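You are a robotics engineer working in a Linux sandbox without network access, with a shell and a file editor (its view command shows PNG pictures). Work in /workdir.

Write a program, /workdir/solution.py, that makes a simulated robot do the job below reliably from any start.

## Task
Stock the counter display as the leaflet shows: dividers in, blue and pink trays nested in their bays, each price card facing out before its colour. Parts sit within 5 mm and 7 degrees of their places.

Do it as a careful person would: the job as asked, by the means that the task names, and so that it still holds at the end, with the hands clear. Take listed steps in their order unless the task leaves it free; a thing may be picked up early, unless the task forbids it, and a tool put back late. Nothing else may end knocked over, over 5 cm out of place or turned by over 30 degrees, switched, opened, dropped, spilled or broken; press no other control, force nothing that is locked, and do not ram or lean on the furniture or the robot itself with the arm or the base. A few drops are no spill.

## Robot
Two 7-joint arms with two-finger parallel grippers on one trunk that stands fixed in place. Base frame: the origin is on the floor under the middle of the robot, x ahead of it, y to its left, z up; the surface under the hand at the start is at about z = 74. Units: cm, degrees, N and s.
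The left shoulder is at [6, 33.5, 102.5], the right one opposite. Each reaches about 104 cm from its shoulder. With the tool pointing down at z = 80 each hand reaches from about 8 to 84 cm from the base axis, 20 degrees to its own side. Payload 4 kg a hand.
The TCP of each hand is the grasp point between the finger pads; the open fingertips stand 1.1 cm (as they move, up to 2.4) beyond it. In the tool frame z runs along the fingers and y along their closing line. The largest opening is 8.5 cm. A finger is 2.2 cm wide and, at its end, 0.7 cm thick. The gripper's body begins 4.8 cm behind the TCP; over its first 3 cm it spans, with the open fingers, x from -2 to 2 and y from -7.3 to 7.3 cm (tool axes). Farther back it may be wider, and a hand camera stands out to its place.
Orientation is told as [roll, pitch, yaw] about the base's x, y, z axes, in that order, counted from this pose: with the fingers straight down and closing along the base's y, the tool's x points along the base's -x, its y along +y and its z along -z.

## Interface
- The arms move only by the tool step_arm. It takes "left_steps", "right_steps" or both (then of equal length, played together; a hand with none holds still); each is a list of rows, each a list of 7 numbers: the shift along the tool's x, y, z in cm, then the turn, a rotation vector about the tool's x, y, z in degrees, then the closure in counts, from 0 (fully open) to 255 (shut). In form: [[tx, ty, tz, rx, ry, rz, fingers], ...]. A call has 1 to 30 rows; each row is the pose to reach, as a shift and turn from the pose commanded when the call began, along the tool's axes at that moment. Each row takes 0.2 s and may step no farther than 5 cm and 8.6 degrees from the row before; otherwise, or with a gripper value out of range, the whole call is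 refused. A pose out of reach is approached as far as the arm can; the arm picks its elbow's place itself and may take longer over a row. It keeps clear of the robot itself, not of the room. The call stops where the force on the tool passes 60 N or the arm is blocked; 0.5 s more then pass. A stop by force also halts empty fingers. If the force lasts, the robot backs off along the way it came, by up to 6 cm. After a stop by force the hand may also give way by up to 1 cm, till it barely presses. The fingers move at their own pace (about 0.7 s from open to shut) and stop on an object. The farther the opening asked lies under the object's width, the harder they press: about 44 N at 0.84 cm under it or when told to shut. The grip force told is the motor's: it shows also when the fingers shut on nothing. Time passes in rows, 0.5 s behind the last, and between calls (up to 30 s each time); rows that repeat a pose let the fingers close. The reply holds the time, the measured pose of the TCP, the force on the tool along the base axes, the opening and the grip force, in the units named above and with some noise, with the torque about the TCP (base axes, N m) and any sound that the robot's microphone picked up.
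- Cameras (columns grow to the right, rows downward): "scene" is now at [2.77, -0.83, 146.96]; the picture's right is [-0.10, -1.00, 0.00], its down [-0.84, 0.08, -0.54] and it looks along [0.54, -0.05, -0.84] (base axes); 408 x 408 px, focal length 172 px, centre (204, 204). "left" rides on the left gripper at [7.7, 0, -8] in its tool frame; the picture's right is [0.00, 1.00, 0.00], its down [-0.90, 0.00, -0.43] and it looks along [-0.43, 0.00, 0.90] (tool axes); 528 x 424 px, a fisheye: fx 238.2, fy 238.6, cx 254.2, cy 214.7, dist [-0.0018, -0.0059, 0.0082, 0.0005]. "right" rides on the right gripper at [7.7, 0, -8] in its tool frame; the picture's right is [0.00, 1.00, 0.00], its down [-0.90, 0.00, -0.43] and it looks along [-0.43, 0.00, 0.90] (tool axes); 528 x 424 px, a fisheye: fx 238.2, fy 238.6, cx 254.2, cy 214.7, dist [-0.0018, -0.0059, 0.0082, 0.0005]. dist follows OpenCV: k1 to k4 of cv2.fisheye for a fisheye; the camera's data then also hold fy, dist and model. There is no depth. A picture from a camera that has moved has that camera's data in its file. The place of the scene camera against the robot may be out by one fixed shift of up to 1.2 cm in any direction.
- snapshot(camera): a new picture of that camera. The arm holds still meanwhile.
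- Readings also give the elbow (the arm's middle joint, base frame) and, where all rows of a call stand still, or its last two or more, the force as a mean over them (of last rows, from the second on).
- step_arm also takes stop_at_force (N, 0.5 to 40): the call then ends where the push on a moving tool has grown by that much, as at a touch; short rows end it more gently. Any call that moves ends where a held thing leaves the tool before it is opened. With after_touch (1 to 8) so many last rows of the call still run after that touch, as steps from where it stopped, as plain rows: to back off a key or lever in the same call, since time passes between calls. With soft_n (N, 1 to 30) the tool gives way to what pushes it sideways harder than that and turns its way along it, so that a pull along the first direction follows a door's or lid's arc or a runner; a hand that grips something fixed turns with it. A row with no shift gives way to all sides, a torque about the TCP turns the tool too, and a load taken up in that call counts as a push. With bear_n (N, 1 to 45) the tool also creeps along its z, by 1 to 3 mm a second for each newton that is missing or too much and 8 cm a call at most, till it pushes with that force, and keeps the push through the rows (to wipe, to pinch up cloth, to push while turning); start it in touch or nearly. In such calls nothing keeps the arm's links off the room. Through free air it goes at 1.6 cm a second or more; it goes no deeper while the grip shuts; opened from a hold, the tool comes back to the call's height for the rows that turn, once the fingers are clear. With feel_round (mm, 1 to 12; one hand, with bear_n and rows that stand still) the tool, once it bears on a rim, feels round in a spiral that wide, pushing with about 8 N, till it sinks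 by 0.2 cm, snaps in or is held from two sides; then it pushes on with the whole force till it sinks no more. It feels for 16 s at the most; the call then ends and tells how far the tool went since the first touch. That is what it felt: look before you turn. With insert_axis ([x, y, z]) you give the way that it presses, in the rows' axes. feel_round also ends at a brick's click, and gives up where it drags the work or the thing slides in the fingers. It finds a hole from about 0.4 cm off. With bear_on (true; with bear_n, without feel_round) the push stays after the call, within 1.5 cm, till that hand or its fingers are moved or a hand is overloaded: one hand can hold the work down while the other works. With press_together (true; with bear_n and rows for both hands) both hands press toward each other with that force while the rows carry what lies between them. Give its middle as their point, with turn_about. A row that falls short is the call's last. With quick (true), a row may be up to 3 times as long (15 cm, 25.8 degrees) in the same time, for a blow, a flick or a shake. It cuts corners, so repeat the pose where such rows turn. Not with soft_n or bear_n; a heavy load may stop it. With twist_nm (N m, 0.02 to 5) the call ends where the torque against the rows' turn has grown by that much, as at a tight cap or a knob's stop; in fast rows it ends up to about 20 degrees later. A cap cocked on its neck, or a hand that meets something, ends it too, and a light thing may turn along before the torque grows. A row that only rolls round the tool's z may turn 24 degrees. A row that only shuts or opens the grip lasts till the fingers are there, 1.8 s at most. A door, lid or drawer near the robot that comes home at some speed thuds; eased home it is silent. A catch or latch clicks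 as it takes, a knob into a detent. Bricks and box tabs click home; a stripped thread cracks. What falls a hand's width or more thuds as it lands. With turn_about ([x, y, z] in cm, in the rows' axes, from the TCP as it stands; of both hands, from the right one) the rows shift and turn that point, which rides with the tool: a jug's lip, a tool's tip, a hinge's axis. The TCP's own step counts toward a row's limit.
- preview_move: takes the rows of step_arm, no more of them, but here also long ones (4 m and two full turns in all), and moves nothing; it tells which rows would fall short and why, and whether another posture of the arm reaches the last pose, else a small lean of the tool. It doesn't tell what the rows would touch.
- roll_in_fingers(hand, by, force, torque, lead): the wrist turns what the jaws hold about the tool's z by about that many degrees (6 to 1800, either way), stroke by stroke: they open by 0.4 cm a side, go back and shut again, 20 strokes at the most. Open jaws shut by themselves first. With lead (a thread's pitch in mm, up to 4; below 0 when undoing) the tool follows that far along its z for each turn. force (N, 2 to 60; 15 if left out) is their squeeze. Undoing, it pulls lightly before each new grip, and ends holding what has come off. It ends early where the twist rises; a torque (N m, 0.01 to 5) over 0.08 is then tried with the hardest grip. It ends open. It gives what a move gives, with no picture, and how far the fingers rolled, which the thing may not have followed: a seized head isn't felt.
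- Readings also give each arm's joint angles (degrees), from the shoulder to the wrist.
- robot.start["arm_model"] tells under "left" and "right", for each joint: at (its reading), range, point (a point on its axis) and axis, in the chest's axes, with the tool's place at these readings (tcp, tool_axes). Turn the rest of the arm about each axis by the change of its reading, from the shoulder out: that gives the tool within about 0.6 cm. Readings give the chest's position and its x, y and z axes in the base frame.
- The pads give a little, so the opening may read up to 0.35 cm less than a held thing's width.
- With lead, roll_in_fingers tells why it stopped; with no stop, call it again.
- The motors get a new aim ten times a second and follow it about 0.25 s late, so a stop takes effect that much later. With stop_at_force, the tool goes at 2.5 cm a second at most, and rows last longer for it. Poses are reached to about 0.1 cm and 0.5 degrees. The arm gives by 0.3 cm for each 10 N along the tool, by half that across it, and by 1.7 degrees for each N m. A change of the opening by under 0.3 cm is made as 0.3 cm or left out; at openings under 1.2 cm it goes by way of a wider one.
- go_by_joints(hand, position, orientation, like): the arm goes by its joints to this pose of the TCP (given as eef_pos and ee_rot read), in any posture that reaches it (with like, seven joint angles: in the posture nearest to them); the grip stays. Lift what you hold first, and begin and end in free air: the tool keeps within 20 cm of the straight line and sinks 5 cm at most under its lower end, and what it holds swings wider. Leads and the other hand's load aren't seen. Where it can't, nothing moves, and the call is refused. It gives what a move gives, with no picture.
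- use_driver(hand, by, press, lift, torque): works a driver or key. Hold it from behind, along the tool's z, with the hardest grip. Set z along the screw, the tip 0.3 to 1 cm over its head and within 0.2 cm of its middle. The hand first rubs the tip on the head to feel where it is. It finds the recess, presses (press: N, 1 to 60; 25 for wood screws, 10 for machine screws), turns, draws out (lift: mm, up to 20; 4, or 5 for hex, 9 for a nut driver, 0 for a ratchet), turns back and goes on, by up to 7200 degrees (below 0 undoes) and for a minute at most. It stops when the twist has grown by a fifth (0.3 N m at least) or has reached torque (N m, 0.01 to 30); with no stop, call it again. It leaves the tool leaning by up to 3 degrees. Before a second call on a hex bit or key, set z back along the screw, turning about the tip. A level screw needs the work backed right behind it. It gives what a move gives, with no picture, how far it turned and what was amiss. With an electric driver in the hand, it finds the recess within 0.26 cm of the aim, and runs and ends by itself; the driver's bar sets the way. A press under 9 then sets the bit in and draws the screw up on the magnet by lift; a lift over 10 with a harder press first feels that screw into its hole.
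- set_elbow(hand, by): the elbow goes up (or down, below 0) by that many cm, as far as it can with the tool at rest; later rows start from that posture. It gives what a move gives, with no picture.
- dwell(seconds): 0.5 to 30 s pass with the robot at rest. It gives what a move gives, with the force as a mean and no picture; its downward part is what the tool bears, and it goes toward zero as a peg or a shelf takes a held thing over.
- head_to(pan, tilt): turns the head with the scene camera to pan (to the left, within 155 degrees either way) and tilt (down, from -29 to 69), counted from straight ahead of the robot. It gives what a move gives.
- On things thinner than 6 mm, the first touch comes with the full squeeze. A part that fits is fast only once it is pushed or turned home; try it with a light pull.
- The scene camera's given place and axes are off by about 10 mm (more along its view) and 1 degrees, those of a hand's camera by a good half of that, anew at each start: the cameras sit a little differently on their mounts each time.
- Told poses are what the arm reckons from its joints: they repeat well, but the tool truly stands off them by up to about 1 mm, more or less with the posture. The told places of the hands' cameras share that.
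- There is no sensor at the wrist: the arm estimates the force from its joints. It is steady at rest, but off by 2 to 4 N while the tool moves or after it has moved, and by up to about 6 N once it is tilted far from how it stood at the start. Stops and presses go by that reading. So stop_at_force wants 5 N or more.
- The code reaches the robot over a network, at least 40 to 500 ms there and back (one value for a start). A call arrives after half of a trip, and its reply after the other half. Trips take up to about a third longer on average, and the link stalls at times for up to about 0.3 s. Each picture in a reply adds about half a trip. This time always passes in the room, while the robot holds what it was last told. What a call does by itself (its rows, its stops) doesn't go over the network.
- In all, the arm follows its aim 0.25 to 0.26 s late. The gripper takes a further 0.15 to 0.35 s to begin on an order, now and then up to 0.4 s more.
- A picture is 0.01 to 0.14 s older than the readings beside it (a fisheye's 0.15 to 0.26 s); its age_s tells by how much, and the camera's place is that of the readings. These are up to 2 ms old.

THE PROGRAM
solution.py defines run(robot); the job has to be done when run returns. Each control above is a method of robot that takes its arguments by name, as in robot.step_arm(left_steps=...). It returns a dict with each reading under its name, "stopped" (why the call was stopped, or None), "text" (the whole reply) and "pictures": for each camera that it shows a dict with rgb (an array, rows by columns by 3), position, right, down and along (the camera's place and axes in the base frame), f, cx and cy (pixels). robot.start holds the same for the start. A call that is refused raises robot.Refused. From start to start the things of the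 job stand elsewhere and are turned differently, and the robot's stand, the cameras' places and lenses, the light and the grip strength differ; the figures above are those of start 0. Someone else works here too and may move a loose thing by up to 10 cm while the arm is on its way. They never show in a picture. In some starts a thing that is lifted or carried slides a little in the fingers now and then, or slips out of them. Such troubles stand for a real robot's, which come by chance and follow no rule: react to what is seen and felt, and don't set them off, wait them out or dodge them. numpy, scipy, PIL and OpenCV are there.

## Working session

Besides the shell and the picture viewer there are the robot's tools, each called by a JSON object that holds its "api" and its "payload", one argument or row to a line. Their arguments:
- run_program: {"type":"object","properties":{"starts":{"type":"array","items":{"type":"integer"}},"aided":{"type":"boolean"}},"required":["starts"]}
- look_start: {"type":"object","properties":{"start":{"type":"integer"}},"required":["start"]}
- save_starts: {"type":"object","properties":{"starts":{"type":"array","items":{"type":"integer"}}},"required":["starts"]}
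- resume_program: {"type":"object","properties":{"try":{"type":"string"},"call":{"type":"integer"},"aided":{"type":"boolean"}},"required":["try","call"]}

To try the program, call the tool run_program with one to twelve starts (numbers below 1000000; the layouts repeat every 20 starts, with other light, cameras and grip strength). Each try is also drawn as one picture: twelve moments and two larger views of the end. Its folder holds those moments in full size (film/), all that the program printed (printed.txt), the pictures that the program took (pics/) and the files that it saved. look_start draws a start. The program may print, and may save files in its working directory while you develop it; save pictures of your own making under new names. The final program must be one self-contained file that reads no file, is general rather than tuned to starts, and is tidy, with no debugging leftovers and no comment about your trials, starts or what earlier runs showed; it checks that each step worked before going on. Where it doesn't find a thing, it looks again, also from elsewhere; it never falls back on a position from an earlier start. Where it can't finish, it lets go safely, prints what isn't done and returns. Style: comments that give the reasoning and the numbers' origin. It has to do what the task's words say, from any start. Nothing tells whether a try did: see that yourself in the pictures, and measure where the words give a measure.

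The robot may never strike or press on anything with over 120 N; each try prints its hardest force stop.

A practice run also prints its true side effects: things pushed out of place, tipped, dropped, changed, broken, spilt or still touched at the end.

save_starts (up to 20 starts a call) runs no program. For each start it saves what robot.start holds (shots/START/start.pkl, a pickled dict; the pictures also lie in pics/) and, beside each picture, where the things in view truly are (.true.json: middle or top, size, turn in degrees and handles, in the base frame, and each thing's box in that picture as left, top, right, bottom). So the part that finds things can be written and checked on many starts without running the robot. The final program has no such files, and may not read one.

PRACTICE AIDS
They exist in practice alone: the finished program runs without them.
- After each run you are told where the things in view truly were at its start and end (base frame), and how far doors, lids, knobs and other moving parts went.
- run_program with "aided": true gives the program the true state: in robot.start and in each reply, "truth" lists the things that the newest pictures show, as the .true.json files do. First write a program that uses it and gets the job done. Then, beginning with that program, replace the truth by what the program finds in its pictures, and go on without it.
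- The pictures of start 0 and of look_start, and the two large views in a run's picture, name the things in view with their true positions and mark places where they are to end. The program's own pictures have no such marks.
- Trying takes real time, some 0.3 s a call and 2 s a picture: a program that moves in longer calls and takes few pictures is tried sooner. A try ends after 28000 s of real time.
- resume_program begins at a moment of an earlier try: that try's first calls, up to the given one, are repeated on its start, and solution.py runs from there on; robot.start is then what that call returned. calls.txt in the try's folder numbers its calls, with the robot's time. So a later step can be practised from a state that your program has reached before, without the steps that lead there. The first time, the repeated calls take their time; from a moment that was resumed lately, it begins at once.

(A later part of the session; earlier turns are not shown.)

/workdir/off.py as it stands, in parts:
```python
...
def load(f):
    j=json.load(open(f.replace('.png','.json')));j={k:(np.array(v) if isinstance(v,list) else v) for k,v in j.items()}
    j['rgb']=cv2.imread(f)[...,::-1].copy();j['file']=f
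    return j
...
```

```bash
cd /workdir; grep -n -B6 -A12 '!!' runs/032_start421/log.txt | grep -v "not workable" | cut -c1-330 | head -120
```

```text
25- 89   163    shift True off [ 0.04 -0.02  0.04 -0.1   0.2  -0.11] z 7.04 open 0.27 j [  2.  38. -12.  91.   9.  52. -17.]
26- 91   163    held: [ 0.03  0.01 -0.05 -0.01  0.06  0.  ] D [ 0.01 -0.02 -0.02 -0.05] share 0.92/0.89 fits 1  
27- 92   166    shift True off [-0.02 -0.02  0.01 -0.08  0.25  0.03] z 4.18 open 0.27 j [  2.  43. -11.  88.  10.  50. -16.]
28- 94   166    held: [-0.08  0.    0.08 -0.    1.1   0.  ] D [ 0.01 -0.01  0.05 -0.03] share 0.69/0.84 fits 1  
29- 94   166    short 0.0
30- 95   169    shift True off [ 0.03  0.01 -0.04  0.13  0.05  0.07] z 3.79 open 0.27 j [  2.  44. -11.  86.   9.  52. -16.]
31: 96   172      !! stopped in row 12 (right hand): the force on the tool changed by as much as was asked; the [] 
32- 96   172    shift False off [-0.09 -0.02  0.16  0.13  0.55 -0.03] z 2.24 open 0.27 j [  3.  45. -10.  87.  10.  50. -16.]
33-100   176      seated: [-0.02  0.01 -0.09 -0.14 -0.2  -0.05] D [-0.01  0.04 -0.05 -0.02] share 1.00/0.90 fits 1  est [  0.03 -12.85   2.16]
34-100   176    filled [0.08 0.25]
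35-105   186  choose (divider[35.7   8.4  74.01  0.01 -0.03 71.14], right, 25, place[0.  0.  2.2], 4.48)
36-108   190    refit divider[35.72  8.36 74.02  0.09  0.03 71.  ] 1 share 0.99 
37-112   198    shift True off [-0.02 -0.04  0.03  0.   -0.   -0.  ] z 7.03 open 0.27 j [ 37.  42. -29.  89.  23.  55.  -2.]
38-118   211    shift True off [ 0.03  0.04 -0.    0.08  0.01  0.19] z 6.98 open 0.27 j [ 17.  42. -10.  83.   8.  56. -29.]
39-120   211    held: [-0.02  0.   -0.02 -0.    0.01 -0.  ] D [-0.01 -0.   -0.01  0.06] share 0.98/0.87 fits 1  
40-121   214    shift True off [-0.01  0.01 -0.02  0.08  0.    0.13] z 4.15 open 0.27 j [ 17.  46.  -9.  79.   8.  55. -28.]
41-123   214    held: [ 0.   -0.01  0.21  0.   -1.28 -0.  ] D [-0.02 -0.01 -0.   -0.04] share 0.82/0.83 fits 1  
42-123   214    short 0.0
43-124   217    shift True off [-0.03  0.05 -0.03 -0.12  0.29  0.17] z 3.74 open 0.27 j [ 17.  46.  -9.  80.   9.  53. -28.]
--
50-147   262    shift True off [-0.   -0.02 -0.07  0.01 -0.02 -0.17] z 6.90 open 0.27 j [ 34.  48.   1.  70.  -1.  62. -32.]
51-149   262    held: [-0.    0.   -0.08 -0.   -0.19  0.  ] D [0.   0.01 0.05 0.01] share 0.89/0.88 fits 1  
52-150   266    shift True off [-0.02  0.07  0.04  0.11  0.2   0.32] z 4.27 open 0.27 j [ 33.  52.   2.  67.  -1.  61. -31.]
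53-152   266    held: [-0.05 -0.02 -0.02 -0.    0.75 -0.01] D [-0.02 -0.    0.   -0.01] share 0.83/0.83 fits 1  
54-152   266    short 0.0
55-153   268    shift True off [ 0.    0.   -0.04 -0.09  0.15 -0.05] z 3.79 open 0.27 j [ 32.  53.   2.  65.  -2.  62. -31.]
56:154   271      !! stopped in row 12 (left hand): the force on the tool changed by as much as was asked; the  [] 
57-154   271    shift False off [-0.05  0.03  0.22  0.01  0.65  0.05] z 2.30 open 0.27 j [ 32.  54.   2.  66.  -1.  60. -31.]
58-158   274      seated: [-0.05 -0.38 -0.01 -4.41 -0.08  0.3 ] D [ 0.03 -0.13 -0.01  0.08] share 0.84/0.81 fits 1  est [ 0.04 13.31  2.19]
59-158   274    filled [0.32 4.41]
60-163   284  choose (blue tray[49.49 31.18 74.    0.    0.11 13.81], left, 21, place[0.  6.4 2.2], 5.60)
61-166   290    refit blue tray[49.49 31.2  74.03 -0.05  0.23 13.76] 1 share 0.99 
62-170   298    shift True off [ 0.02 -0.04  0.02 -0.1  -0.1  -0.  ] z 7.02 open 0.41 j [  5.  60.  22.  52. -20.  99. -90.]
63-177   316    shift True off [-0.08 -0.04  0.03 -0.09 -0.11  0.25] z 9.25 open 0.41 j [50. 36. -8. 98. 47. 39. -1.]
64-179   316    held: [ 0.04 -0.   -0.07 -2.36 -0.62  0.16] D [-0.01  0.19 -0.06 -0.03] share 0.94/0.79 fits 1  
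65-180   319    shift True off [ 0.01  0.03 -0.04  0.29  0.02 -0.25] z 7.92 open 0.41 j [51. 38. -4. 99. 52. 34. -5.]
66-182   319    held: [ 0.   -0.04 -0.01 -0.02  0.1  -0.14] D [ 0.   -0.02  0.   -0.03] share 0.96/0.72 fits 1  
67-182   319    short 0.0
68-183   321    shift True off [-0.03 -0.03  0.02 -0.06  0.1  -0.15] z 7.57 open 0.41 j [51. 39. -4. 99. 52. 34. -5.]
--
129-331   590    shift True off [-0.01  0.02 -0.01  0.13 -0.14 -0.08] z 5.97 open 0.41 j [-16.  46. -11.  88. -29.  55.  27.]
130-335   593      seated: [ 0.08 -0.51  0.01  0.58 -0.19 -0.1 ] D [-0.02  0.   -0.01 -0.01] share 0.82/0.75 fits 1  est [-0.06 -5.89  3.42]
131-335   593      slide_tray [ 57.93 -18.84  77.37]
132-345   622        pushed [ 57.92 -18.73  90.74] [ 33.  40.  30.  79. -20.  66. -90.]
133-346   622      seated: [-0.01 -0.09 -0.01  0.02  0.07  0.02] D [-0.03  0.58 -0.05  0.03] share 0.88/0.54 fits 1  est [ 0.03 -6.9   3.44]
134-346   622      slide_tray [ 57.9  -18.26  77.33]
135:350   630          !! stopped in row 18 (right hand): the force on the tool changed by as much as was asked; the [] 
136-354   639        pushed [ 57.89 -18.31  90.86] [ 29.  38.  23.  80. -16.  65. -94.]
137-355   639      seated: [-0.09  0.12  0.04  0.18 -0.44  0.32] D [ 0.02  0.16 -0.01 -0.08] share 0.98/0.56 fits 1  est [ 0.08 -6.68  3.45]
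138-355   639      slide_tray [ 57.92 -18.1   77.32]
139-363   656        pushed [ 57.92 -18.09  90.73] [  22.   38.   10.   78.   -7.   65. -100.]
140-364   656      seated: [-0.08  0.25  0.04  0.95 -0.34  0.13] D [ 0.01 -0.01  0.01  0.01] share 0.91/0.69 fits 1  est [ 0.07 -6.64  3.43]
141-364   656    filled [0.23 1.01]
145-367   656  choose (blue tray[ 63.85 -34.66  74.04  -0.1    0.37 178.09], right, 18, place[0.  6.4 4. ], 10.87)
146-371   667    refit blue tray[ 63.89 -34.62  74.07  -0.04   0.39 177.93] 1 share 0.85 
147-375   675    shift True off [ 0.01 -0.02 -0.06 -0.05 -0.28  0.01] z 6.94 open 0.41 j [ 13.  32.  -2. 118.  75.  30.   0.]
--
154-387   698    shift True off [ 0.01  0.03 -0.01  0.11 -0.11 -0.02] z 5.53 open 0.43 j [ 46.  43. -12. 100.  59.  55. -14.]
155-391   702      seated: [-0.04 -0.09  0.04  0.2   0.11  0.06] D [ 0.04 -0.06 -0.03  0.03] share 0.94/0.75 fits 1  est [0.01 6.55 4.07]
156-391   702    filled [0.17 0.23]
157-395   710  choose (blue card[ 65.18 -48.34  74.81  -0.03   0.29  21.98], right, 0, place[-10.06   6.4    0.6 ], 5.13)
158-398   715    refit blue card[ 65.21 -48.35  74.81  -0.19   1.09  21.46] 1 share 0.91 
159-402   723    shift True off [ 0.  0.  0.  0.  0. -0.] z 7.00 open 0.16 j [-30.  56. -37.  60.  32.  74. 107.]
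160:404   726    !! stopped in row 10 (right hand): the held thing left the tool; the commanded pose is now th [] time: 725.9 | left_eef_pos: [29.99, 43.97, 107.96] | left_ee_rot: [-0.1, 0.1, 120.0] | left_contact_force: [-1.0, 0.4, -0.2] | left_moment: [0.11, 0.0, -0.04] | left_opening: 8.53 | left_gripper_force: 0.1 | left_joi
161-404   726  carry_out RAISED Trouble('the blue card slipped out of the fingers')
162-404   726  recover place[-10.06   6.4    0.6 ]
163-404   726    free_hand
164-409   740    review [ 47.92 -38.61  77.08]
165-420   759      refit pink card[ 60.5  -50.19  74.8   -0.15   1.07  21.52] 3 share 0.91 
166-420   759      refit blue card[ 47.78 -38.47  74.79   0.53   8.37  -9.65] 3 share 0.06 
167-420   759        refit blue card[ 45.84 -41.57  74.22  -2.12  90.31   0.93] 3 share 1.00 
168-420   759        refit blue card[  50.42  -41.41   74.2   125.87    1.35 -126.02] 3 share 1.00 
169-432   785        refit blue card[ 45.84 -41.58  74.2   -1.77  89.93   1.24] 6 share 1.00 
170-432   785        faces_out False
171-432   785        head_lead 0.00
172-432   785        refit blue card[ 50.43 -41.42  74.22   1.26 -90.13   1.77] 6 share 1.00 
--
192-503   938    refit blue card[ 40.4   23.06  74.19   1.96 -90.14   2.29] 3 share 1.00 
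193-506   941  choose stroke (blue card[ 40.4   23.06  74.19   1.96 -90.14   2.29], left, [38.9  22.99 76.61], [34.3  52.92 76.61]) yaw 93 -> 90
194-513   964  pushed [34.36 52.92 87.19] [-62.  24. -36. 119.  20.  43. 104.]
195-513   964  review [33.5  52.92 74.18]
196-525   988    refit blue card[ 36.04  52.65  74.17  -0.26 -90.     0.15] 3 share 1.00 
197-528   992  choose stroke (blue card[ 36.04  52.65  74.17  -0.26 -90.     0.15], left, [34.54 52.66 76.6 ], [30.3  52.92 76.6 ]) yaw -90 -> -90
198:533  1006    !! stopped in row 3 (left hand): the force on the tool passed its limit at 60 N (the readings [] time: 1006.3 | left_eef_pos: [34.5, 52.65, 76.56] | left_ee_rot: [-0.1, 0.0, -90.1] | left_contact_force: [-0.2, 0.7, 0.0] | left_moment: [-0.06, 0.13, 0.0] | left_opening: 2.43 | left_gripper_force: 0.0 | left_joint
199-535  1012  pushed [34.46 52.7  87.22] [-24.  20.  14. 120.  -7.  41. -47.]
200-535  1012  review [29.5  52.92 74.17]
201-545  1028    refit blue card[ 31.8   52.75  74.23   0.32 -90.06   1.03] 3 share 0.02 
202-545  1028    refit blue card[ 31.8   52.72  74.13  -0.95 -90.07   0.4 ] 3 share 0.04 
203-545  1028    refit blue card[ 31.41  53.11  75.2    4.93 -98.68  21.03] 3 share 0.01 
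204-545  1028    refit blue card[ 31.07  53.64  74.07  10.35 -89.15  12.17] 3 share 0.01 
205-545  1028      refit blue card[ 36.07  52.68  74.19  -0.28 -90.64  -0.  ] 3 share 1.00 
206-545  1028      refit blue card[ 31.47  52.69  74.15 126.52   0.02 127.67] 3 share 1.00 
207-556  1052      refit blue card[ 36.06  52.67  74.19  -0.21 -90.42  -0.01] 6 share 1.00 
208-556  1052      faces_out True
209-556  1052      head_lead 0.00
210-556  1052      refit blue card[ 36.06  52.67  74.19  -0.21 -90.42  -0.01] 6 share 1.00 
--
239-639  1228    held: [-0.12  0.01  0.65 -0.    0.48  0.  ] D [-0.02 -0.07  0.01 -0.05] share 1.00/0.74 fits 1  
240-640  1233    shift True off [-0.   -0.03  0.01 -0.05  0.13 -0.38] z 6.99 open 0.16 j [  5.  30. -23. 105.  15.  48.  55.]
241-641  1235    shift True off [-0.04  0.03  0.04 -0.06  0.13  0.17] z 4.23 open 0.16 j [  5.  34. -21. 103.  17.  46.  55.]
242-642  1235    held: [ 0.01  0.    0.   -0.    0.02  0.  ] D [ 0.12 -0.04 -0.01  0.18] share 0.74/0.53 fits 1  
243-642  1235    short 0.0
244-643  1237    shift True off [ 0.01  0.05  0.05 -0.03  0.13 -0.01] z 3.84 open 0.16 j [  5.  35. -21. 103.  18.  46.  55.]
245:644  1239      !! stopped in row 6 (right hand): the force on the tool changed by as much as was asked; the  [] 
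246-644  1239    shift False off [ 0.05  0.08  3.02 -0.03  0.13 -0.01] z 3.46 open 0.16 j [  5.  36. -21. 103.  18.  45.  55.]
247-645  1240    shift True off [-0.07 -0.08  0.01 -0.03  0.13 -0.01] z 4.90 open 0.16 j [  5.  34. -22. 102.  17.  47.  56.]
248-646  1245    shift True off [ 0.04 -0.03  0.02  0.23  0.17  0.32] z 6.99 open 0.16 j [  1.  23. -16. 122. -25.  33.   6.]
249-648  1245    held: [ 0.04  0.02  0.02 -0.01 -0.01  0.01] D [-0.1   0.07  0.   -0.17] share 1.00/0.76 fits 1  
250-649  1250    shift True off [-0.03 -0.06  0.   -0.04 -0.18 -0.02] z 6.98 open 0.16 j [  4.  30. -23. 106.  16.  48.  55.]
251-650  1252    shift True off [-0.04 -0.02 -0.08 -0.04 -0.18  0.15] z 4.10 open 0.16 j [  5.  34. -22. 104.  18.  45.  54.]
252-651  1252    held: [ 0.    0.01 -0.   -0.    0.    0.  ] D [ 0.07 -0.07  0.01  0.25] share 0.74/0.46 fits 1  
253-651  1252    short 0.0
254-652  1254    shift True off [ 0.02 -0.09 -0.04 -0.04 -0.18 -0.11] z 3.76 open 0.16 j [  5.  35. -21. 103.  18.  45.  55.]
255-653  1258    shift True off [ 0.03  0.09  0.17  0.06 -0.28 -0.11] z 0.62 open 0.16 j [  6.  38. -20. 105.  20.  40.  53.]
256-666  1289      seated: [ 0.01  0.07  0.08 -0.11  0.54 -0.87] D [-0.06  0.15 -0.03 -0.16] share 0.96/0.83 fits 1  est [-9.97 -6.5   0.71]
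257-666  1289      faces_out True
```

```bash
cd /workdir; grep -n -B8 -A6 'RAISED' runs/032_start422/log.txt | grep -v "not workable" | cut -c1-420 | head -120
```

```text
141-363   677    shift True off [-0.   -0.01  0.03  0.01 -0.19 -0.17] z 9.42 open 0.4 j [ 48.  20.  -6. 132.  73.  27. -30.]
142-364   682    shift True off [ 0.06 -0.06  0.07 -0.09 -0.19 -0.17] z 5.46 open 0.4 j [ 50.  27.  -3. 134.  92.  25. -50.]
143-368   686      seated: [ 0.09 -0.1   0.06  1.16 -0.37 -0.37] D [-0.   -0.21  0.03 -0.01] share 0.90/0.80 fits 1  est [0.09 6.51 4.03]
144-368   686    filled [0.11 1.27]
145-372   692  choose (blue card[ 66.11 -34.27  74.81   0.05  -0.22  22.8 ], right, 0, place[-10.06   6.4    0.6 ], 5.41)
146-376   703    refit blue card[ 66.14 -34.35  74.81   0.09  -0.44  22.81] 1 share 0.88 
147-380   711    shift True off [-0.05  0.    0.02  0.    0.   -0.  ] z 7.02 open 0.17 j [-12.  50. -22.  66.  18.  67. 103.]
148-385   724    !! stopped in row 22 (left hand): the arm was blocked (arm near the robot's body); the comman [] time: 724.0 | left_eef_pos: [15.49, 32.22, 105.12] | left_ee_rot: [-0.3, -20.6, -133.4] | left_contact_force: [-0.5, 1.3, -3.5] | left_moment: [-0.22, -0.07, 0.01] | left_opening: 8.53 | left_gripper_force: 0.1 | left_joint angles: [-8.4, -16.8, 9.9, 122.7, -6.7, 92.1, -28.2] | left_elbow: [-6.0, 31.8, 14
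149:385   724  carry_out RAISED Trouble('the left hand did not get through')
150-385   724  recover place[-10.06   6.4    0.6 ]
151-385   724    free_hand
152-386   725      shift True off [ 0.   -0.01 -0.    0.   -0.   -0.  ] z 7.03 open 0.17 j [ 34.  23. -14. 124. -24.  21. -25.]
153-392   740      shift True off [ 0.02  0.02 -0.01 -0.1   0.2  -0.1 ] z 6.99 open 0.17 j [-12.  51. -23.  65.  20.  67. 102.]
154-393   742      shift True off [ 0.06 -0.02 -0.04  0.3  -0.   -0.1 ] z 3.99 open 0.17 j [-12.  53. -23.  67.  20.  64. 102.]
155-394   747      shift True off [-0.03  0.03  0.14  0.2   0.1  -0.1 ] z 0.82 open 0.17 j [-12.  55. -22.  69.  21.  60. 101.]
--
217-479   913    shift True off [-0.03  0.01 -0.02  0.22 -0.03 -0.03] z 7.02 open 0.17 j [ 51.  48. -17.  71.  20.  77.  19.]
218-480   915    shift True off [-0.01  0.01 -0.02  0.22 -0.03 -0.11] z 4.20 open 0.17 j [ 50.  52. -17.  70.  21.  74.  20.]
219-481   915    held: [ 0.01  0.    0.   -0.    0.02  0.  ] D [-0.    0.19  0.03 -0.13] share 0.97/0.81 fits 1  
220-481   915    short 0.5
221-482   917    shift True off [-0.01 -0.04  0.02 -0.26 -0.03  0.02] z 3.87 open 0.17 j [ 50.  52. -16.  69.  21.  75.  20.]
222-483   920      !! stopped in row 9 (right hand): the force on the tool changed by as much as was asked; the  [] 
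223-483   920    shift False off [ 0.02 -0.01  1.66 -0.26 -0.03  0.02] z 2.81 open 0.17 j [ 50.  53. -16.  69.  21.  74.  20.]
224-484   921    shift True off [ 0.01 -0.02 -0.01  0.14 -0.03  0.02] z 4.94 open 0.17 j [ 50.  51. -17.  69.  20.  76.  20.]
225:484   921  carry_out RAISED Trouble('the blue card does not go into its place')
226-484   921  recover place[-10.06   6.4    0.6 ]
227-484   921    free_hand
228-485   923      shift True off [-0.05 -0.04 -0.    0.    0.1  -0.03] z 7.00 open 0.17 j [ 50.  50. -17.  68.  20.  78.  21.]
229-492   941      shift True off [ 0.06  0.04  0.03  0.08 -0.07  0.23] z 7.03 open 0.17 j [ -2.  47. -16.  73.  30.  61.  90.]
230-493   943      shift True off [ 0.08  0.05  0.1   0.08 -0.07  0.23] z 4.07 open 0.17 j [ -2.  49. -15.  75.  31.  57.  88.]
231-494   948      shift True off [ 0.04  0.08  0.19 -0.12  0.02  0.11] z 0.81 open 0.17 j [ -1.  52. -14.  76.  32.  54.  86.]
```

```bash
cd /workdir; grep 'its limit' runs/032_start421/log.txt; sed -n 515,540p runs/032_start421/calls.txt; sed -n 150,250p runs/032_start422/log.txt | cut -c1-170; grep -h "its limit\|was blocked" runs/0[23]*/log.txt | cut -c1-260
```

```text
533  1006    !! stopped in row 3 (left hand): the force on the tool passed its limit at 60 N (the readings [] time: 1006.3 | left_eef_pos: [34.5, 52.65, 76.56] | left_ee_rot: [-0.1, 0.0, -90.1] | left_contact_force: [-0.2, 0.7, 0.0] | left_moment: [-0.06, 0.13, 0.0] | left_opening: 2.43 | left_gripper_force: 0.0 | left_joint angles: [-29.0, 34.7, 7.8, 125.6, -12.7, 20.4, -42.6] | left_elbow: [26.8, 45.09, 137.01] | right_eef_pos: [30.04, -57.02, 107.99] | right_ee_rot: [-0.1, -0.4, -119.9] | right_contact_force: [0.7, -1.7, -1.3] | right_moment: [0.25, 0.12, 0.1] | right_opening: 2.48 | right_gripper_force: 0.1 | right_joint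 angles: [-13.9, 3.8, 33.7, 96.8, -1.8, 80.0, 107.9] | right_elbow: [8.91, -34.41, 144.41] | left joints allow a turn about the tool's z of: [300.0, -190.0] | chest position: [0.01, -0.0, 102.49] | chest axes: [[1.0, 0.0, 0.0], [0.0, 1.0, 0.0], [0.0, 0.0, 1.0]] | head pan, tilt: [-12.4, 60.4] | stops so far: 1, the hardest at 60 N | stopped in row 3 (left hand): the force on the tool passed its limit at 60 N (the readings are from after the stop); the commanded pose is now the measured one
515 965.2 s preview_move
516 971.8 s step_arm
517 974.0 s step_arm
518 974.1 s snapshot
519 974.3 s preview_move
520 981.0 s step_arm
521 983.0 s step_arm
522 983.0 s snapshot
523 983.2 s preview_move
524 987.9 s step_arm
525 988.0 s snapshot
526 988.3 s preview_move
527 992.1 s step_arm
528 992.4 s preview_move
529 992.6 s preview_move
530 998.6 s step_arm
531 1002.9 s step_arm
532 1005.1 s step_arm
533 1006.3 s step_arm
534 1009.1 s step_arm
535 1011.7 s step_arm
536 1011.9 s preview_move
537 1014.5 s step_arm
538 1014.6 s snapshot
539 1014.8 s preview_move
540 1021.4 s step_arm
385   724  recover place[-10.06   6.4    0.6 ]
385   724    free_hand
386   725      shift True off [ 0.   -0.01 -0.    0.   -0.   -0.  ] z 7.03 open 0.17 j [ 34.  23. -14. 124. -24.  21. -25.]
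392   740      shift True off [ 0.02  0.02 -0.01 -0.1   0.2  -0.1 ] z 6.99 open 0.17 j [-12.  51. -23.  65.  20.  67. 102.]
393   742      shift True off [ 0.06 -0.02 -0.04  0.3  -0.   -0.1 ] z 3.99 open 0.17 j [-12.  53. -23.  67.  20.  64. 102.]
394   747      shift True off [-0.03  0.03  0.14  0.2   0.1  -0.1 ] z 0.82 open 0.17 j [-12.  55. -22.  69.  21.  60. 101.]
399   756    review [ 66.09 -34.31  77.07]
411   778      refit pink card[ 61.43 -36.25  74.82  -0.18   0.93  22.89] 3 share 0.79 
411   778      refit blue card[ 66.02 -34.28  74.8    0.08   0.69  22.71] 3 share 0.89 
411   778      refit block[ 63.82 -35.24  73.99  -0.    -0.    22.76] 3 share 0.71 
415   784  choose (blue card[ 66.02 -34.28  74.8    0.08   0.69  22.71], right, 18, place[-10.06   6.4    0.6 ], 6.32)
418   789    refit blue card[ 66.06 -34.36  74.8    0.13   0.45  22.45] 1 share 0.90 
422   797    shift True off [-0.03 -0.   -0.02 -0.    0.    0.  ] z 6.98 open 0.17 j [  1.  46. -10.  74.  25.  59.  93.]
426   805      preview left hand would fall short: row 4, 5 (row 4: the arm would meet the robot's body; short by 4.3 cm and 27.0 degrees; another postur
427   805      preview left hand would fall short: row 2, 3, 4, 5 (row 2: the arm would meet the robot's body; short by 4.1 cm and 13.0 degrees; another 
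431   815    shift True off [-0.07  0.05 -0.01  0.1   0.21 -0.23] z 7.01 open 0.17 j [ 32.  29.  -8. 114. -33.  42. -10.]
433   815    held: [-0.08  0.   -0.05  0.   -0.78  0.  ] D [-0.04  0.08 -0.01  0.07] share 1.00/0.85 fits 1  
434   821    shift True off [ 0.03  0.05 -0.02 -0.02  0.13  0.03] z 6.99 open 0.17 j [ 54.  47. -10.  72.  14.  75.  23.]
435   823    shift True off [ 0.01 -0.03 -0.02 -0.02  0.13 -0.15] z 4.18 open 0.17 j [53. 50. -9. 70. 15. 73. 24.]
436   823    held: [-0.01 -0.02  0.    0.01 -0.02 -0.01] D [-0.02  0.26  0.05 -0.11] share 0.97/0.81 fits 1  
436   823    short 0.6000000000000001
437   825    shift True off [-0.   -0.04  0.05 -0.04  0.14 -0.03] z 3.90 open 0.17 j [53. 51. -9. 69. 15. 73. 24.]
438   827      !! stopped in row 9 (right hand): the force on the tool changed by as much as was asked; the  [] 
438   827    shift False off [ 0.04 -0.    1.54 -0.04  0.14 -0.03] z 2.79 open 0.17 j [53. 52. -9. 70. 15. 72. 24.]
439   829    shift True off [-0.06 -0.   -0.01 -0.04 -0.34 -0.01] z 4.94 open 0.17 j [53. 50. -9. 69. 15. 74. 24.]
440   834    shift True off [ 0.08  0.01  0.    0.01 -0.29  0.33] z 7.01 open 0.17 j [ 32.  29.  -9. 114. -31.  40. -12.]
442   834    held: [-0.03 -0.01 -0.01  0.    0.95 -0.  ] D [ 0.01 -0.23 -0.02  0.13] share 1.00/0.84 fits 1  
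443   840    shift True off [-0.02  0.04  0.05 -0.09 -0.34 -0.  ] z 7.10 open 0.17 j [ 54.  48. -12.  70.  16.  77.  21.]
444   842    shift True off [ 0.02  0.    0.01 -0.09 -0.34 -0.13] z 4.24 open 0.17 j [ 53.  51. -11.  69.  17.  74.  23.]
445   842    held: [ 0.   -0.01  0.    0.    0.   -0.  ] D [-0.01  0.22  0.03 -0.09] share 0.97/0.83 fits 1  
445   842    short 0.6000000000000001
446   844    shift True off [ 0.   -0.05 -0.08 -0.08 -0.04  0.28] z 3.77 open 0.17 j [ 52.  52. -11.  68.  17.  74.  23.]
447   846      !! stopped in row 9 (right hand): the force on the tool changed by as much as was asked; the  [] 
447   846    shift False off [ 0.01 -0.    1.59 -0.08 -0.04  0.28] z 2.84 open 0.17 j [ 52.  53. -11.  69.  17.  73.  23.]
448   848    shift True off [-0.02 -0.04  0.01 -0.08 -0.04 -0.22] z 4.96 open 0.17 j [ 52.  51. -11.  68.  17.  76.  23.]
449   852    shift True off [-0.03 -0.03 -0.03  0.14  0.22 -0.16] z 7.03 open 0.17 j [ 29.  30. -11. 114. -31.  40. -12.]
451   852    held: [ 0.02 -0.01  0.    0.   -0.8  -0.  ] D [ 0.   -0.23 -0.02  0.06] share 1.00/0.84 fits 1  
452   858    shift True off [ 0.02  0.05  0.02 -0.08  0.25 -0.19] z 7.08 open 0.17 j [ 53.  48. -14.  70.  17.  76.  21.]
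453   860    shift True off [-0.01 -0.01  0.    0.02  0.25 -0.26] z 4.24 open 0.17 j [ 51.  51. -13.  70.  18.  74.  22.]
454   860    held: [ 0.01 -0.    0.    0.    0.01 -0.  ] D [ 0.    0.21  0.02 -0.06] share 0.97/0.82 fits 1  
454   860    short 0.6000000000000001
455   862    shift True off [ 0.01 -0.01 -0.    0.03 -0.23  0.23] z 3.85 open 0.17 j [ 51.  52. -13.  69.  18.  73.  22.]
456   864      !! stopped in row 6 (right hand): the force on the tool changed by as much as was asked; the  [] 
456   864    shift False off [ 0.01  0.01  2.21  0.03 -0.13  0.2 ] z 3.46 open 0.17 j [ 51.  52. -13.  70.  18.  73.  22.]
457   866    shift True off [-0.05  0.01 -0.01  0.13  0.26 -0.2 ] z 4.94 open 0.17 j [ 51.  51. -13.  68.  18.  75.  23.]
458   870    shift True off [-0.03 -0.04  0.02 -0.15  0.08 -0.04] z 7.07 open 0.17 j [ 28.  29. -13. 114. -29.  40. -14.]
460   870    held: [-0.06  0.02 -0.   -0.    0.86  0.01] D [ 0.02 -0.22 -0.02  0.05] share 1.00/0.84 fits 1  
461   876    shift True off [-0.05  0.02 -0.   -0.01  0.25 -0.01] z 7.05 open 0.17 j [ 52.  49. -15.  70.  18.  78.  20.]
462   878    shift True off [-0.03 -0.04 -0.05 -0.01  0.16 -0.13] z 4.18 open 0.17 j [ 51.  52. -14.  69.  19.  75.  21.]
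463   878    held: [ 0.  0. -0. -0.  0.  0.] D [-0.01  0.26  0.01 -0.06] share 0.89/0.77 fits 1  
463   878    short 0.6000000000000001
464   880    shift True off [ 0.03  0.   -0.   -0.11 -0.23 -0.07] z 3.84 open 0.17 j [ 51.  52. -14.  68.  19.  75.  21.]
465   883      !! stopped in row 9 (right hand): the force on the tool changed by as much as was asked; the  [] 
465   883    shift False off [ 0.08  0.03  1.62 -0.11 -0.23 -0.07] z 2.86 open 0.17 j [ 51.  53. -14.  68.  19.  74.  21.]
466   884    shift True off [-0.08 -0.06  0.01 -0.11  0.25 -0.  ] z 4.95 open 0.17 j [ 51.  52. -14.  68.  19.  77.  22.]
467   889    shift True off [ 0.04 -0.06  0.01 -0.2  -0.01 -0.16] z 7.02 open 0.17 j [ 27.  30. -14. 113. -28.  40. -15.]
469   889    held: [ 0.09  0.01  0.02  0.   -0.84  0.  ] D [ 0.02 -0.27 -0.02  0.06] share 1.00/0.84 fits 1  
470   895    shift True off [-0.01 -0.03 -0.    0.35  0.15 -0.18] z 7.03 open 0.17 j [ 51.  48. -16.  71.  19.  76.  19.]
471   897    shift True off [ 0.01 -0.03  0.01  0.35 -0.23  0.26] z 4.23 open 0.17 j [ 50.  51. -16.  71.  20.  73.  21.]
472   897    held: [ 0.01 -0.    0.    0.    0.01 -0.  ] D [-0.01  0.21  0.02 -0.06] share 1.00/0.83 fits 1  
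472   897    short 0.5
473   899    shift True off [-0.01 -0.06 -0.01 -0.04  0.06 -0.15] z 3.83 open 0.17 j [ 50.  52. -16.  69.  20.  74.  21.]
474   901      !! stopped in row 7 (right hand): the force on the tool changed by as much as was asked; the  [] 
474   901    shift False off [ 0.05  0.09  2.27  0.06  0.06 -0.15] z 3.42 open 0.17 j [ 50.  52. -16.  69.  20.  74.  21.]
475   903    shift True off [-0.06  0.01 -0.03 -0.04  0.06  0.35] z 4.91 open 0.17 j [ 50.  51. -16.  68.  20.  75.  22.]
476   907    shift True off [ 0.08 -0.01  0.1   0.16 -0.29  0.16] z 7.09 open 0.17 j [ 27.  30. -15. 114. -27.  39. -16.]
478   907    held: [-0.05 -0.   -0.    0.    0.36 -0.  ] D [-0.   -0.18 -0.02  0.08] share 1.00/0.84 fits 1  
479   913    shift True off [-0.03  0.01 -0.02  0.22 -0.03 -0.03] z 7.02 open 0.17 j [ 51.  48. -17.  71.  20.  77.  19.]
480   915    shift True off [-0.01  0.01 -0.02  0.22 -0.03 -0.11] z 4.20 open 0.17 j [ 50.  52. -17.  70.  21.  74.  20.]
481   915    held: [ 0.01  0.    0.   -0.    0.02  0.  ] D [-0.    0.19  0.03 -0.13] share 0.97/0.81 fits 1  
481   915    short 0.5
482   917    shift True off [-0.01 -0.04  0.02 -0.26 -0.03  0.02] z 3.87 open 0.17 j [ 50.  52. -16.  69.  21.  75.  20.]
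483   920      !! stopped in row 9 (right hand): the force on the tool changed by as much as was asked; the  [] 
483   920    shift False off [ 0.02 -0.01  1.66 -0.26 -0.03  0.02] z 2.81 open 0.17 j [ 50.  53. -16.  69.  21.  74.  20.]
484   921    shift True off [ 0.01 -0.02 -0.01  0.14 -0.03  0.02] z 4.94 open 0.17 j [ 50.  51. -17.  69.  20.  76.  20.]
484   921  carry_out RAISED Trouble('the blue card does not go into its place')
484   921  recover place[-10.06   6.4    0.6 ]
484   921    free_hand
485   923      shift True off [-0.05 -0.04 -0.    0.    0.1  -0.03] z 7.00 open 0.17 j [ 50.  50. -17.  68.  20.  78.  21.]
492   941      shift True off [ 0.06  0.04  0.03  0.08 -0.07  0.23] z 7.03 open 0.17 j [ -2.  47. -16.  73.  30.  61.  90.]
493   943      shift True off [ 0.08  0.05  0.1   0.08 -0.07  0.23] z 4.07 open 0.17 j [ -2.  49. -15.  75.  31.  57.  88.]
494   948      shift True off [ 0.04  0.08  0.19 -0.12  0.02  0.11] z 0.81 open 0.17 j [ -1.  52. -14.  76.  32.  54.  86.]
498   956    review [ 66.06 -34.21  77.07]
510   978      refit pink card[ 61.34 -36.29  74.84  -0.47   2.42  22.83] 3 share 0.85 
510   978      refit blue card[ 65.91 -34.17  74.8    0.3   -1.54  23.27] 3 share 0.94 
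510   978      refit block[ 63.81 -35.3   73.99  -0.     0.    22.8 ] 3 share 0.75 
513   983    not workable right [ 65.91 -34.17] 45
515   983  choose (blue card[ 65.91 -34.17  74.8    0.3   -1.54  23.27], right, 0, place[-10.06   6.4    0.6 ], 7.40)
518   990    refit blue card[ 65.96 -34.19  74.8    0.46  -2.27  22.34] 1 share 0.97 
522   998    shift True off [-0.01 -0.04  0.01 -0.   -0.   -0.  ] z 7.00 open 0.17 j [ -8.  47. -11.  70.   9.  62. 108.]
526  1006      preview left hand would fall short: row 4, 5 (row 4: the arm would meet the robot's body; short by 4.3 cm and 27.0 degrees; another postur
527  1006      preview left hand would fall short: row 2, 3, 4, 5 (row 2: the arm would meet the robot's body; short by 3.9 cm and 12.0 degrees; another 
531  1016    shift True off [ 0.02 -0.01 -0.07 -0.03  0.06 -0.02] z 6.97 open 0.17 j [ 41.  22.  -6. 124. -33.  22. -17.]
533  1016    held: [-0.11 -0.01 -0.03  0.    0.04 -0.  ] D [ 0.02 -0.23 -0.03  0.09] share 1.00/0.84 fits 1  
534  1022    shift True off [ 0.    0.05 -0.02  0.2  -0.06  0.09] z 7.03 open 0.17 j [ 49.  39. -10.  86.   8.  55.  28.]
535  1024    shift True off [ 0.01  0.02  0.03  0.2  -0.06  0.  ] z 4.25 open 0.17 j [ 47.  42. -10.  86.   8.  53.  30.]
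536  1024    held: [ 0.01 -0.    0.    0.    0.02 -0.  ] D [ 0.01  0.01  0.04 -0.03] share 0.98/0.75 fits 1  
536  1024    short 0.4
537  1026    shift True off [-0.03 -0.06 -0.01 -0.38 -0.06  0.04] z 3.85 open 0.17 j [ 47.  43. -10.  85.   9.  53.  30.]
538  1030    shift True off [ 0.01 -0.08  0.03 -0.28 -0.06  0.04] z 1.09 open 0.17 j [ 48.  45. -10.  86.   9.  49.  30.]
549  1055      seated: [ 0.01  0.09  0.07 -0.54 -1.   -0.56] D [-0.06  0.03 -0.02 -0.1 ] share 0.96/0.77 fits 1  est [-10.     6.44   0.69]
533  1006    !! stopped in row 3 (left hand): the force on the tool passed its limit at 60 N (the readings [] time: 1006.3 | left_eef_pos: [34.5, 52.65, 76.56] | left_ee_rot: [-0.1, 0.0, -90.1] | left_contact_force: [-0.2, 0.7, 0.0] | left_moment: [-0.06, 0.13
385   724    !! stopped in row 22 (left hand): the arm was blocked (arm near the robot's body); the comman [] time: 724.0 | left_eef_pos: [15.49, 32.22, 105.12] | left_ee_rot: [-0.3, -20.6, -133.4] | left_contact_force: [-0.5, 1.3, -3.5] | left_moment: [-0.22,
```

```bash
cd /workdir; cat > t71.py <<'E'
import pickle,sys
tr=pickle.load(open(f'runs/{sys.argv[1]}/trace.pkl','rb'))
h=sys.argv[2]
for c,n,r in tr:
    if int(sys.argv[3])<=c<=int(sys.argv[4]) and n!='snapshot' and n!='preview_move': print(c,n,*[r[h+k] for k in('_eef_pos','_ee_rot','_contact_force','_moment','_opening','_joint angles')])
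E
python3 t71.py 032_start421 left 506 536; python3 t71.py 032_start421 left 556 586; cat runs/032_start421/printed.txt; sed -n 210,238p runs/032_start421/log.txt | cut -c1-200
```

```text
508 step_arm [38.92, 22.95, 84.61] [-0.2, -0.1, 92.9] [-0.3, 0.0, -0.1] [0.02, 0.23, 0.14] 2.43 [1.6, 24.4, -19.9, 121.6, 14.1, 36.0, 55.8]
509 step_arm [38.87, 22.97, 76.57] [-0.1, -0.1, 92.8] [-0.5, -0.5, 0.7] [0.14, 0.17, 0.11] 2.43 [7.8, 35.4, -12.4, 125.6, 20.9, 20.8, 49.6]
510 step_arm [38.94, 22.95, 76.5] [-0.2, -0.1, 92.9] [1.4, 1.0, 9.1] [-0.01, 0.54, 0.06] 2.48 [7.8, 35.6, -12.2, 125.6, 21.1, 20.5, 49.5]
511 step_arm [34.4, 52.92, 76.52] [-0.1, 0.1, 89.7] [1.2, -1.5, 7.8] [0.03, 0.2, -0.07] 2.48 [-51.2, 37.3, -21.7, 124.7, 33.5, 23.7, 92.7]
512 step_arm [34.39, 52.96, 76.51] [-0.1, 0.1, 89.7] [1.4, -1.3, 8.0] [-0.01, 0.18, -0.06] 2.48 [-51.2, 37.3, -21.6, 124.7, 33.5, 23.6, 92.7]
513 step_arm [34.36, 52.92, 87.19] [0.0, 0.1, 89.7] [0.1, 0.9, -1.3] [-0.1, 0.26, -0.05] 2.43 [-62.4, 24.3, -35.5, 118.7, 20.4, 43.0, 104.4]
514 set_elbow [34.36, 52.9, 87.18] [0.0, 0.2, 89.7] [0.0, 0.2, 0.1] [0.06, 0.21, 0.0] 2.43 [-55.8, 22.5, -26.5, 118.9, 14.6, 41.8, 110.3]
516 step_arm [30.89, 56.54, 94.92] [0.0, 0.0, -80.6] [0.3, 0.0, -0.2] [0.05, 0.23, -0.14] 8.53 [-31.2, 11.4, 14.7, 113.5, -3.5, 55.6, -51.8]
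517 step_arm [30.36, 57.09, 96.09] [0.1, 0.0, -52.9] [-0.1, 1.0, -1.6] [-0.04, 0.19, -0.19] 8.53 [-28.3, 10.5, 19.5, 112.4, -4.1, 57.7, -77.4]
520 step_arm [33.81, 48.76, 96.06] [0.1, -0.3, 119.7] [-1.4, 1.6, -0.1] [-0.2, 0.1, -0.07] 8.53 [-35.2, 8.0, -6.5, 115.1, 1.5, 57.1, 88.3]
521 step_arm [34.16, 47.78, 96.07] [0.3, 0.0, 97.2] [-0.4, 1.3, 0.2] [-0.22, 0.06, -0.17] 8.53 [-36.1, 8.1, -9.4, 115.1, 1.7, 57.3, 108.7]
524 step_arm [38.33, 54.89, 96.04] [0.2, 0.0, -157.8] [0.2, -0.3, -0.4] [-0.03, 0.16, -0.22] 8.53 [-30.1, 16.4, 5.6, 103.9, -2.1, 59.8, 14.4]
527 step_arm [30.03, 43.96, 107.99] [-0.1, 0.0, 120.1] [-0.1, 1.2, 0.9] [-0.11, 0.31, -0.13] 8.53 [-28.1, -6.2, -2.8, 106.0, -0.3, 80.1, 85.2]
530 step_arm [34.49, 52.7, 84.56] [-0.3, -0.2, -90.0] [-1.3, -0.2, 0.9] [0.04, -0.03, 0.09] 2.43 [-25.5, 23.3, 12.1, 121.6, -8.0, 36.1, -46.8]
531 step_arm [34.5, 52.66, 76.61] [-0.1, 0.0, -90.0] [0.0, -0.2, 1.4] [0.12, 0.18, 0.17] 2.43 [-29.0, 34.6, 7.8, 125.6, -12.6, 20.6, -42.6]
532 step_arm [34.52, 52.7, 76.51] [0.0, 0.0, -90.1] [-1.1, -0.8, 8.2] [0.08, 0.21, 0.19] 2.43 [-29.1, 34.8, 7.8, 125.6, -12.7, 20.3, -42.6]
533 step_arm [34.5, 52.65, 76.56] [-0.1, 0.0, -90.1] [-0.2, 0.7, 0.0] [-0.06, 0.13, 0.0] 2.43 [-29.0, 34.7, 7.8, 125.6, -12.7, 20.4, -42.6]
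534 step_arm [34.54, 52.73, 76.51] [0.0, 0.0, -90.1] [-1.3, -0.4, 8.1] [-0.07, 0.14, 0.02] 2.43 [-29.1, 34.8, 7.8, 125.5, -12.7, 20.4, -42.5]
535 step_arm [34.46, 52.7, 87.22] [0.0, 0.0, -90.1] [-0.2, 0.5, -1.1] [-0.11, 0.18, -0.16] 2.43 [-23.8, 19.8, 14.1, 120.2, -7.2, 40.8, -47.4]
558 step_arm [29.98, 43.98, 107.96] [0.0, -0.2, 120.0] [0.4, 0.5, 0.6] [-0.04, 0.23, -0.12] 8.53 [-37.3, -6.1, -11.0, 105.8, -1.0, 80.1, 86.5]
561 step_arm [34.56, 52.66, 84.6] [0.0, 0.1, 89.7] [0.7, 0.6, -0.3] [-0.04, 0.27, 0.04] 2.48 [-43.5, 23.8, -11.3, 121.1, 7.7, 35.8, 117.2]
562 step_arm [34.56, 52.69, 76.63] [0.1, 0.1, 89.7] [-0.9, 0.0, -0.3] [0.12, 0.12, 0.12] 2.48 [-40.3, 35.1, -7.4, 125.0, 11.9, 20.7, 113.3]
563 step_arm [34.61, 52.7, 76.5] [0.1, 0.0, 89.7] [-2.7, -0.7, 9.6] [0.03, 0.08, 0.12] 2.51 [-40.1, 35.3, -7.3, 125.0, 12.0, 20.4, 113.2]
564 step_arm [30.55, 52.96, 76.54] [-0.2, -0.3, 90.1] [2.4, 0.1, 7.5] [0.16, 0.26, -0.04] 2.05 [-44.3, 33.5, -6.8, 131.0, 14.1, 15.9, 115.0]
565 step_arm [30.52, 52.96, 76.53] [-0.1, -0.3, 90.1] [2.0, 0.2, 7.7] [0.18, 0.27, -0.05] 2.05 [-44.3, 33.5, -6.8, 131.0, 14.1, 15.9, 115.0]
566 step_arm [30.29, 52.96, 87.19] [-0.3, 0.0, 90.1] [0.2, 0.9, -0.2] [-0.07, 0.24, -0.06] 2.43 [-52.9, 17.4, -16.0, 124.9, 7.3, 38.3, 121.7]
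568 step_arm [26.31, 55.61, 94.62] [-0.3, 0.0, -77.2] [0.4, -0.2, -0.7] [0.15, 0.18, -0.17] 8.53 [-30.4, 7.0, 19.8, 119.8, -2.6, 53.9, -51.2]
569 step_arm [25.47, 56.12, 96.07] [-0.2, 0.0, -38.8] [0.2, 1.2, -0.2] [-0.02, 0.23, -0.05] 8.53 [-28.0, 5.4, 24.3, 118.5, -2.6, 56.8, -87.6]
572 step_arm [30.77, 48.95, 96.09] [-0.2, -0.3, 133.8] [0.5, 2.0, 0.6] [-0.43, 0.24, -0.14] 8.53 [-27.4, 4.3, 5.7, 119.4, -0.1, 56.3, 79.3]
573 step_arm [31.43, 48.03, 96.1] [0.1, -0.1, 111.2] [-0.6, 1.4, -0.7] [-0.21, 0.21, 0.01] 8.53 [-27.5, 4.5, 3.5, 119.0, -0.2, 56.6, 99.8]
576 step_arm [33.68, 56.02, 96.02] [0.0, -0.2, -144.0] [-0.9, 0.7, 0.9] [-0.06, -0.1, -0.06] 8.53 [-24.4, 12.9, 18.9, 109.4, -4.9, 58.7, 9.4]
579 step_arm [30.05, 44.03, 108.02] [-0.3, 0.0, 120.2] [0.1, -0.4, 0.5] [0.02, 0.18, -0.15] 8.53 [-16.3, -6.6, 7.5, 106.4, 0.9, 80.0, 83.4]
the blue card slipped out of the fingers; looking again
The display is stocked.
556  1052      refit blue card[ 36.06  52.67  74.19  -0.21 -90.42  -0.01] 6 share 1.00 
556  1052    located blue card [33.76 52.68 74.18] up [ 1.   -0.   -0.01] 
559  1056  choose stroke (blue card[ 36.06  52.67  74.19  -0.21 -90.42  -0.01], left, [34.56 52.67 76.61], [30.3  52.92 76.61]) yaw 90 -> 90
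566  1077  pushed [30.29 52.96 87.19] [-53.  17. -16. 125.   7.  38. 122.]
566  1077  review [29.5  52.92 74.18]
577  1100    refit blue card[ 32.11  52.92  74.2   -0.09 -90.91   0.36] 3 share 0.93 
580  1105    not workable left [32.11 52.92] 2
581  1105    not workable left [32.11 52.92] 4
582  1105    not workable left [32.11 52.92] 22
583  1105    not workable left [32.11 52.92] 40
585  1105  choose (blue card[ 32.11  52.92  74.2   -0.09 -90.91   0.36], left, 76, place[-10.06   6.4    0.6 ], 15.65)
593  1130    shift True off [ 0.01  0.03 -0.02  0.    0.   -0.  ] z 11.10 open 0.16 j [-93.  66.  10. 119. -54.  89. -84.]
594  1133    shift True off [ 0.05 -0.05 -0.03  0.02 -0.27 -0.07] z 11.14 open 0.16 j [ -66.   70.    0.   86.  -50.  101. -111.]
602  1158    shift True off [-0.06  0.    0.07 -0.08  0.11  0.04] z 6.98 open 0.16 j [  34.   39.  -41.  116.   97.   41. -151.]
604  1158    held: [-0.26  0.01  0.3  -0.    2.77 -0.  ] D [-0.05  0.05  0.06  0.13] share 1.00/0.78 fits 1  
604  1158    head_lead 0.19
605  1164    shift True off [-0.12 -0.03  0.04 -0.01  0.39 -0.1 ] z 6.94 open 0.16 j [ -8.  66. -81.  98.  64.  51.   6.]
606  1166    shift True off [ 0.02 -0.01  0.01 -0.1  -0.14 -0.15] z 4.18 open 0.16 j [ -8.  69. -78.  96.  66.  50.   8.]
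607  1166    held: [ 0.  0.  0. -0.  0.  0.] D [ 0.01 -0.01  0.06 -0.08] share 0.78/0.81 fits 1  
607  1166    short 0.4
608  1168    shift True off [-0.02 -0.06 -0.01 -0.11 -0.14 -0.08] z 3.82 open 0.16 j [ -7.  69. -78.  96.  66.  49.   8.]
609  1172    shift True off [ 0.01 -0.01  0.02 -0.11 -0.14 -0.08] z 1.05 open 0.16 j [ -7.  71. -76.  96.  69.  47.   7.]
621  1193      seated: [ 0.07  0.    0.    0.3  -0.16  0.07] D [ 0.02  0.04 -0.05  0.12] share 0.93/0.81 fits 1  est [-10.     6.38   0.65]
621  1193      faces_out True
621  1193    filled [0.08 0.35]
623  1193  choose (pink card[ 60.5  -50.19  74.8   -0.15   1.07  21.52], right, 0, place[-10.06  -6.4    0.6 ], 4.31)
627  1205    refit pink card[ 60.52 -50.19  74.8   -0.32   1.9   20.2 ] 1 share 0.59 
631  1213    shift True off [ 0.04 -0.   -0.04 -0.    0.   -0.  ] z 6.96 open 0.16 j [-29.  48. -24.  70.  20.  67. 113.]
637  1228    shift True off [-0.04  0.01  0.13 -0.08  0.07  0.1 ] z 7.11 open 0.16 j [  2.  24. -15. 122. -26.  32.   6.]
```

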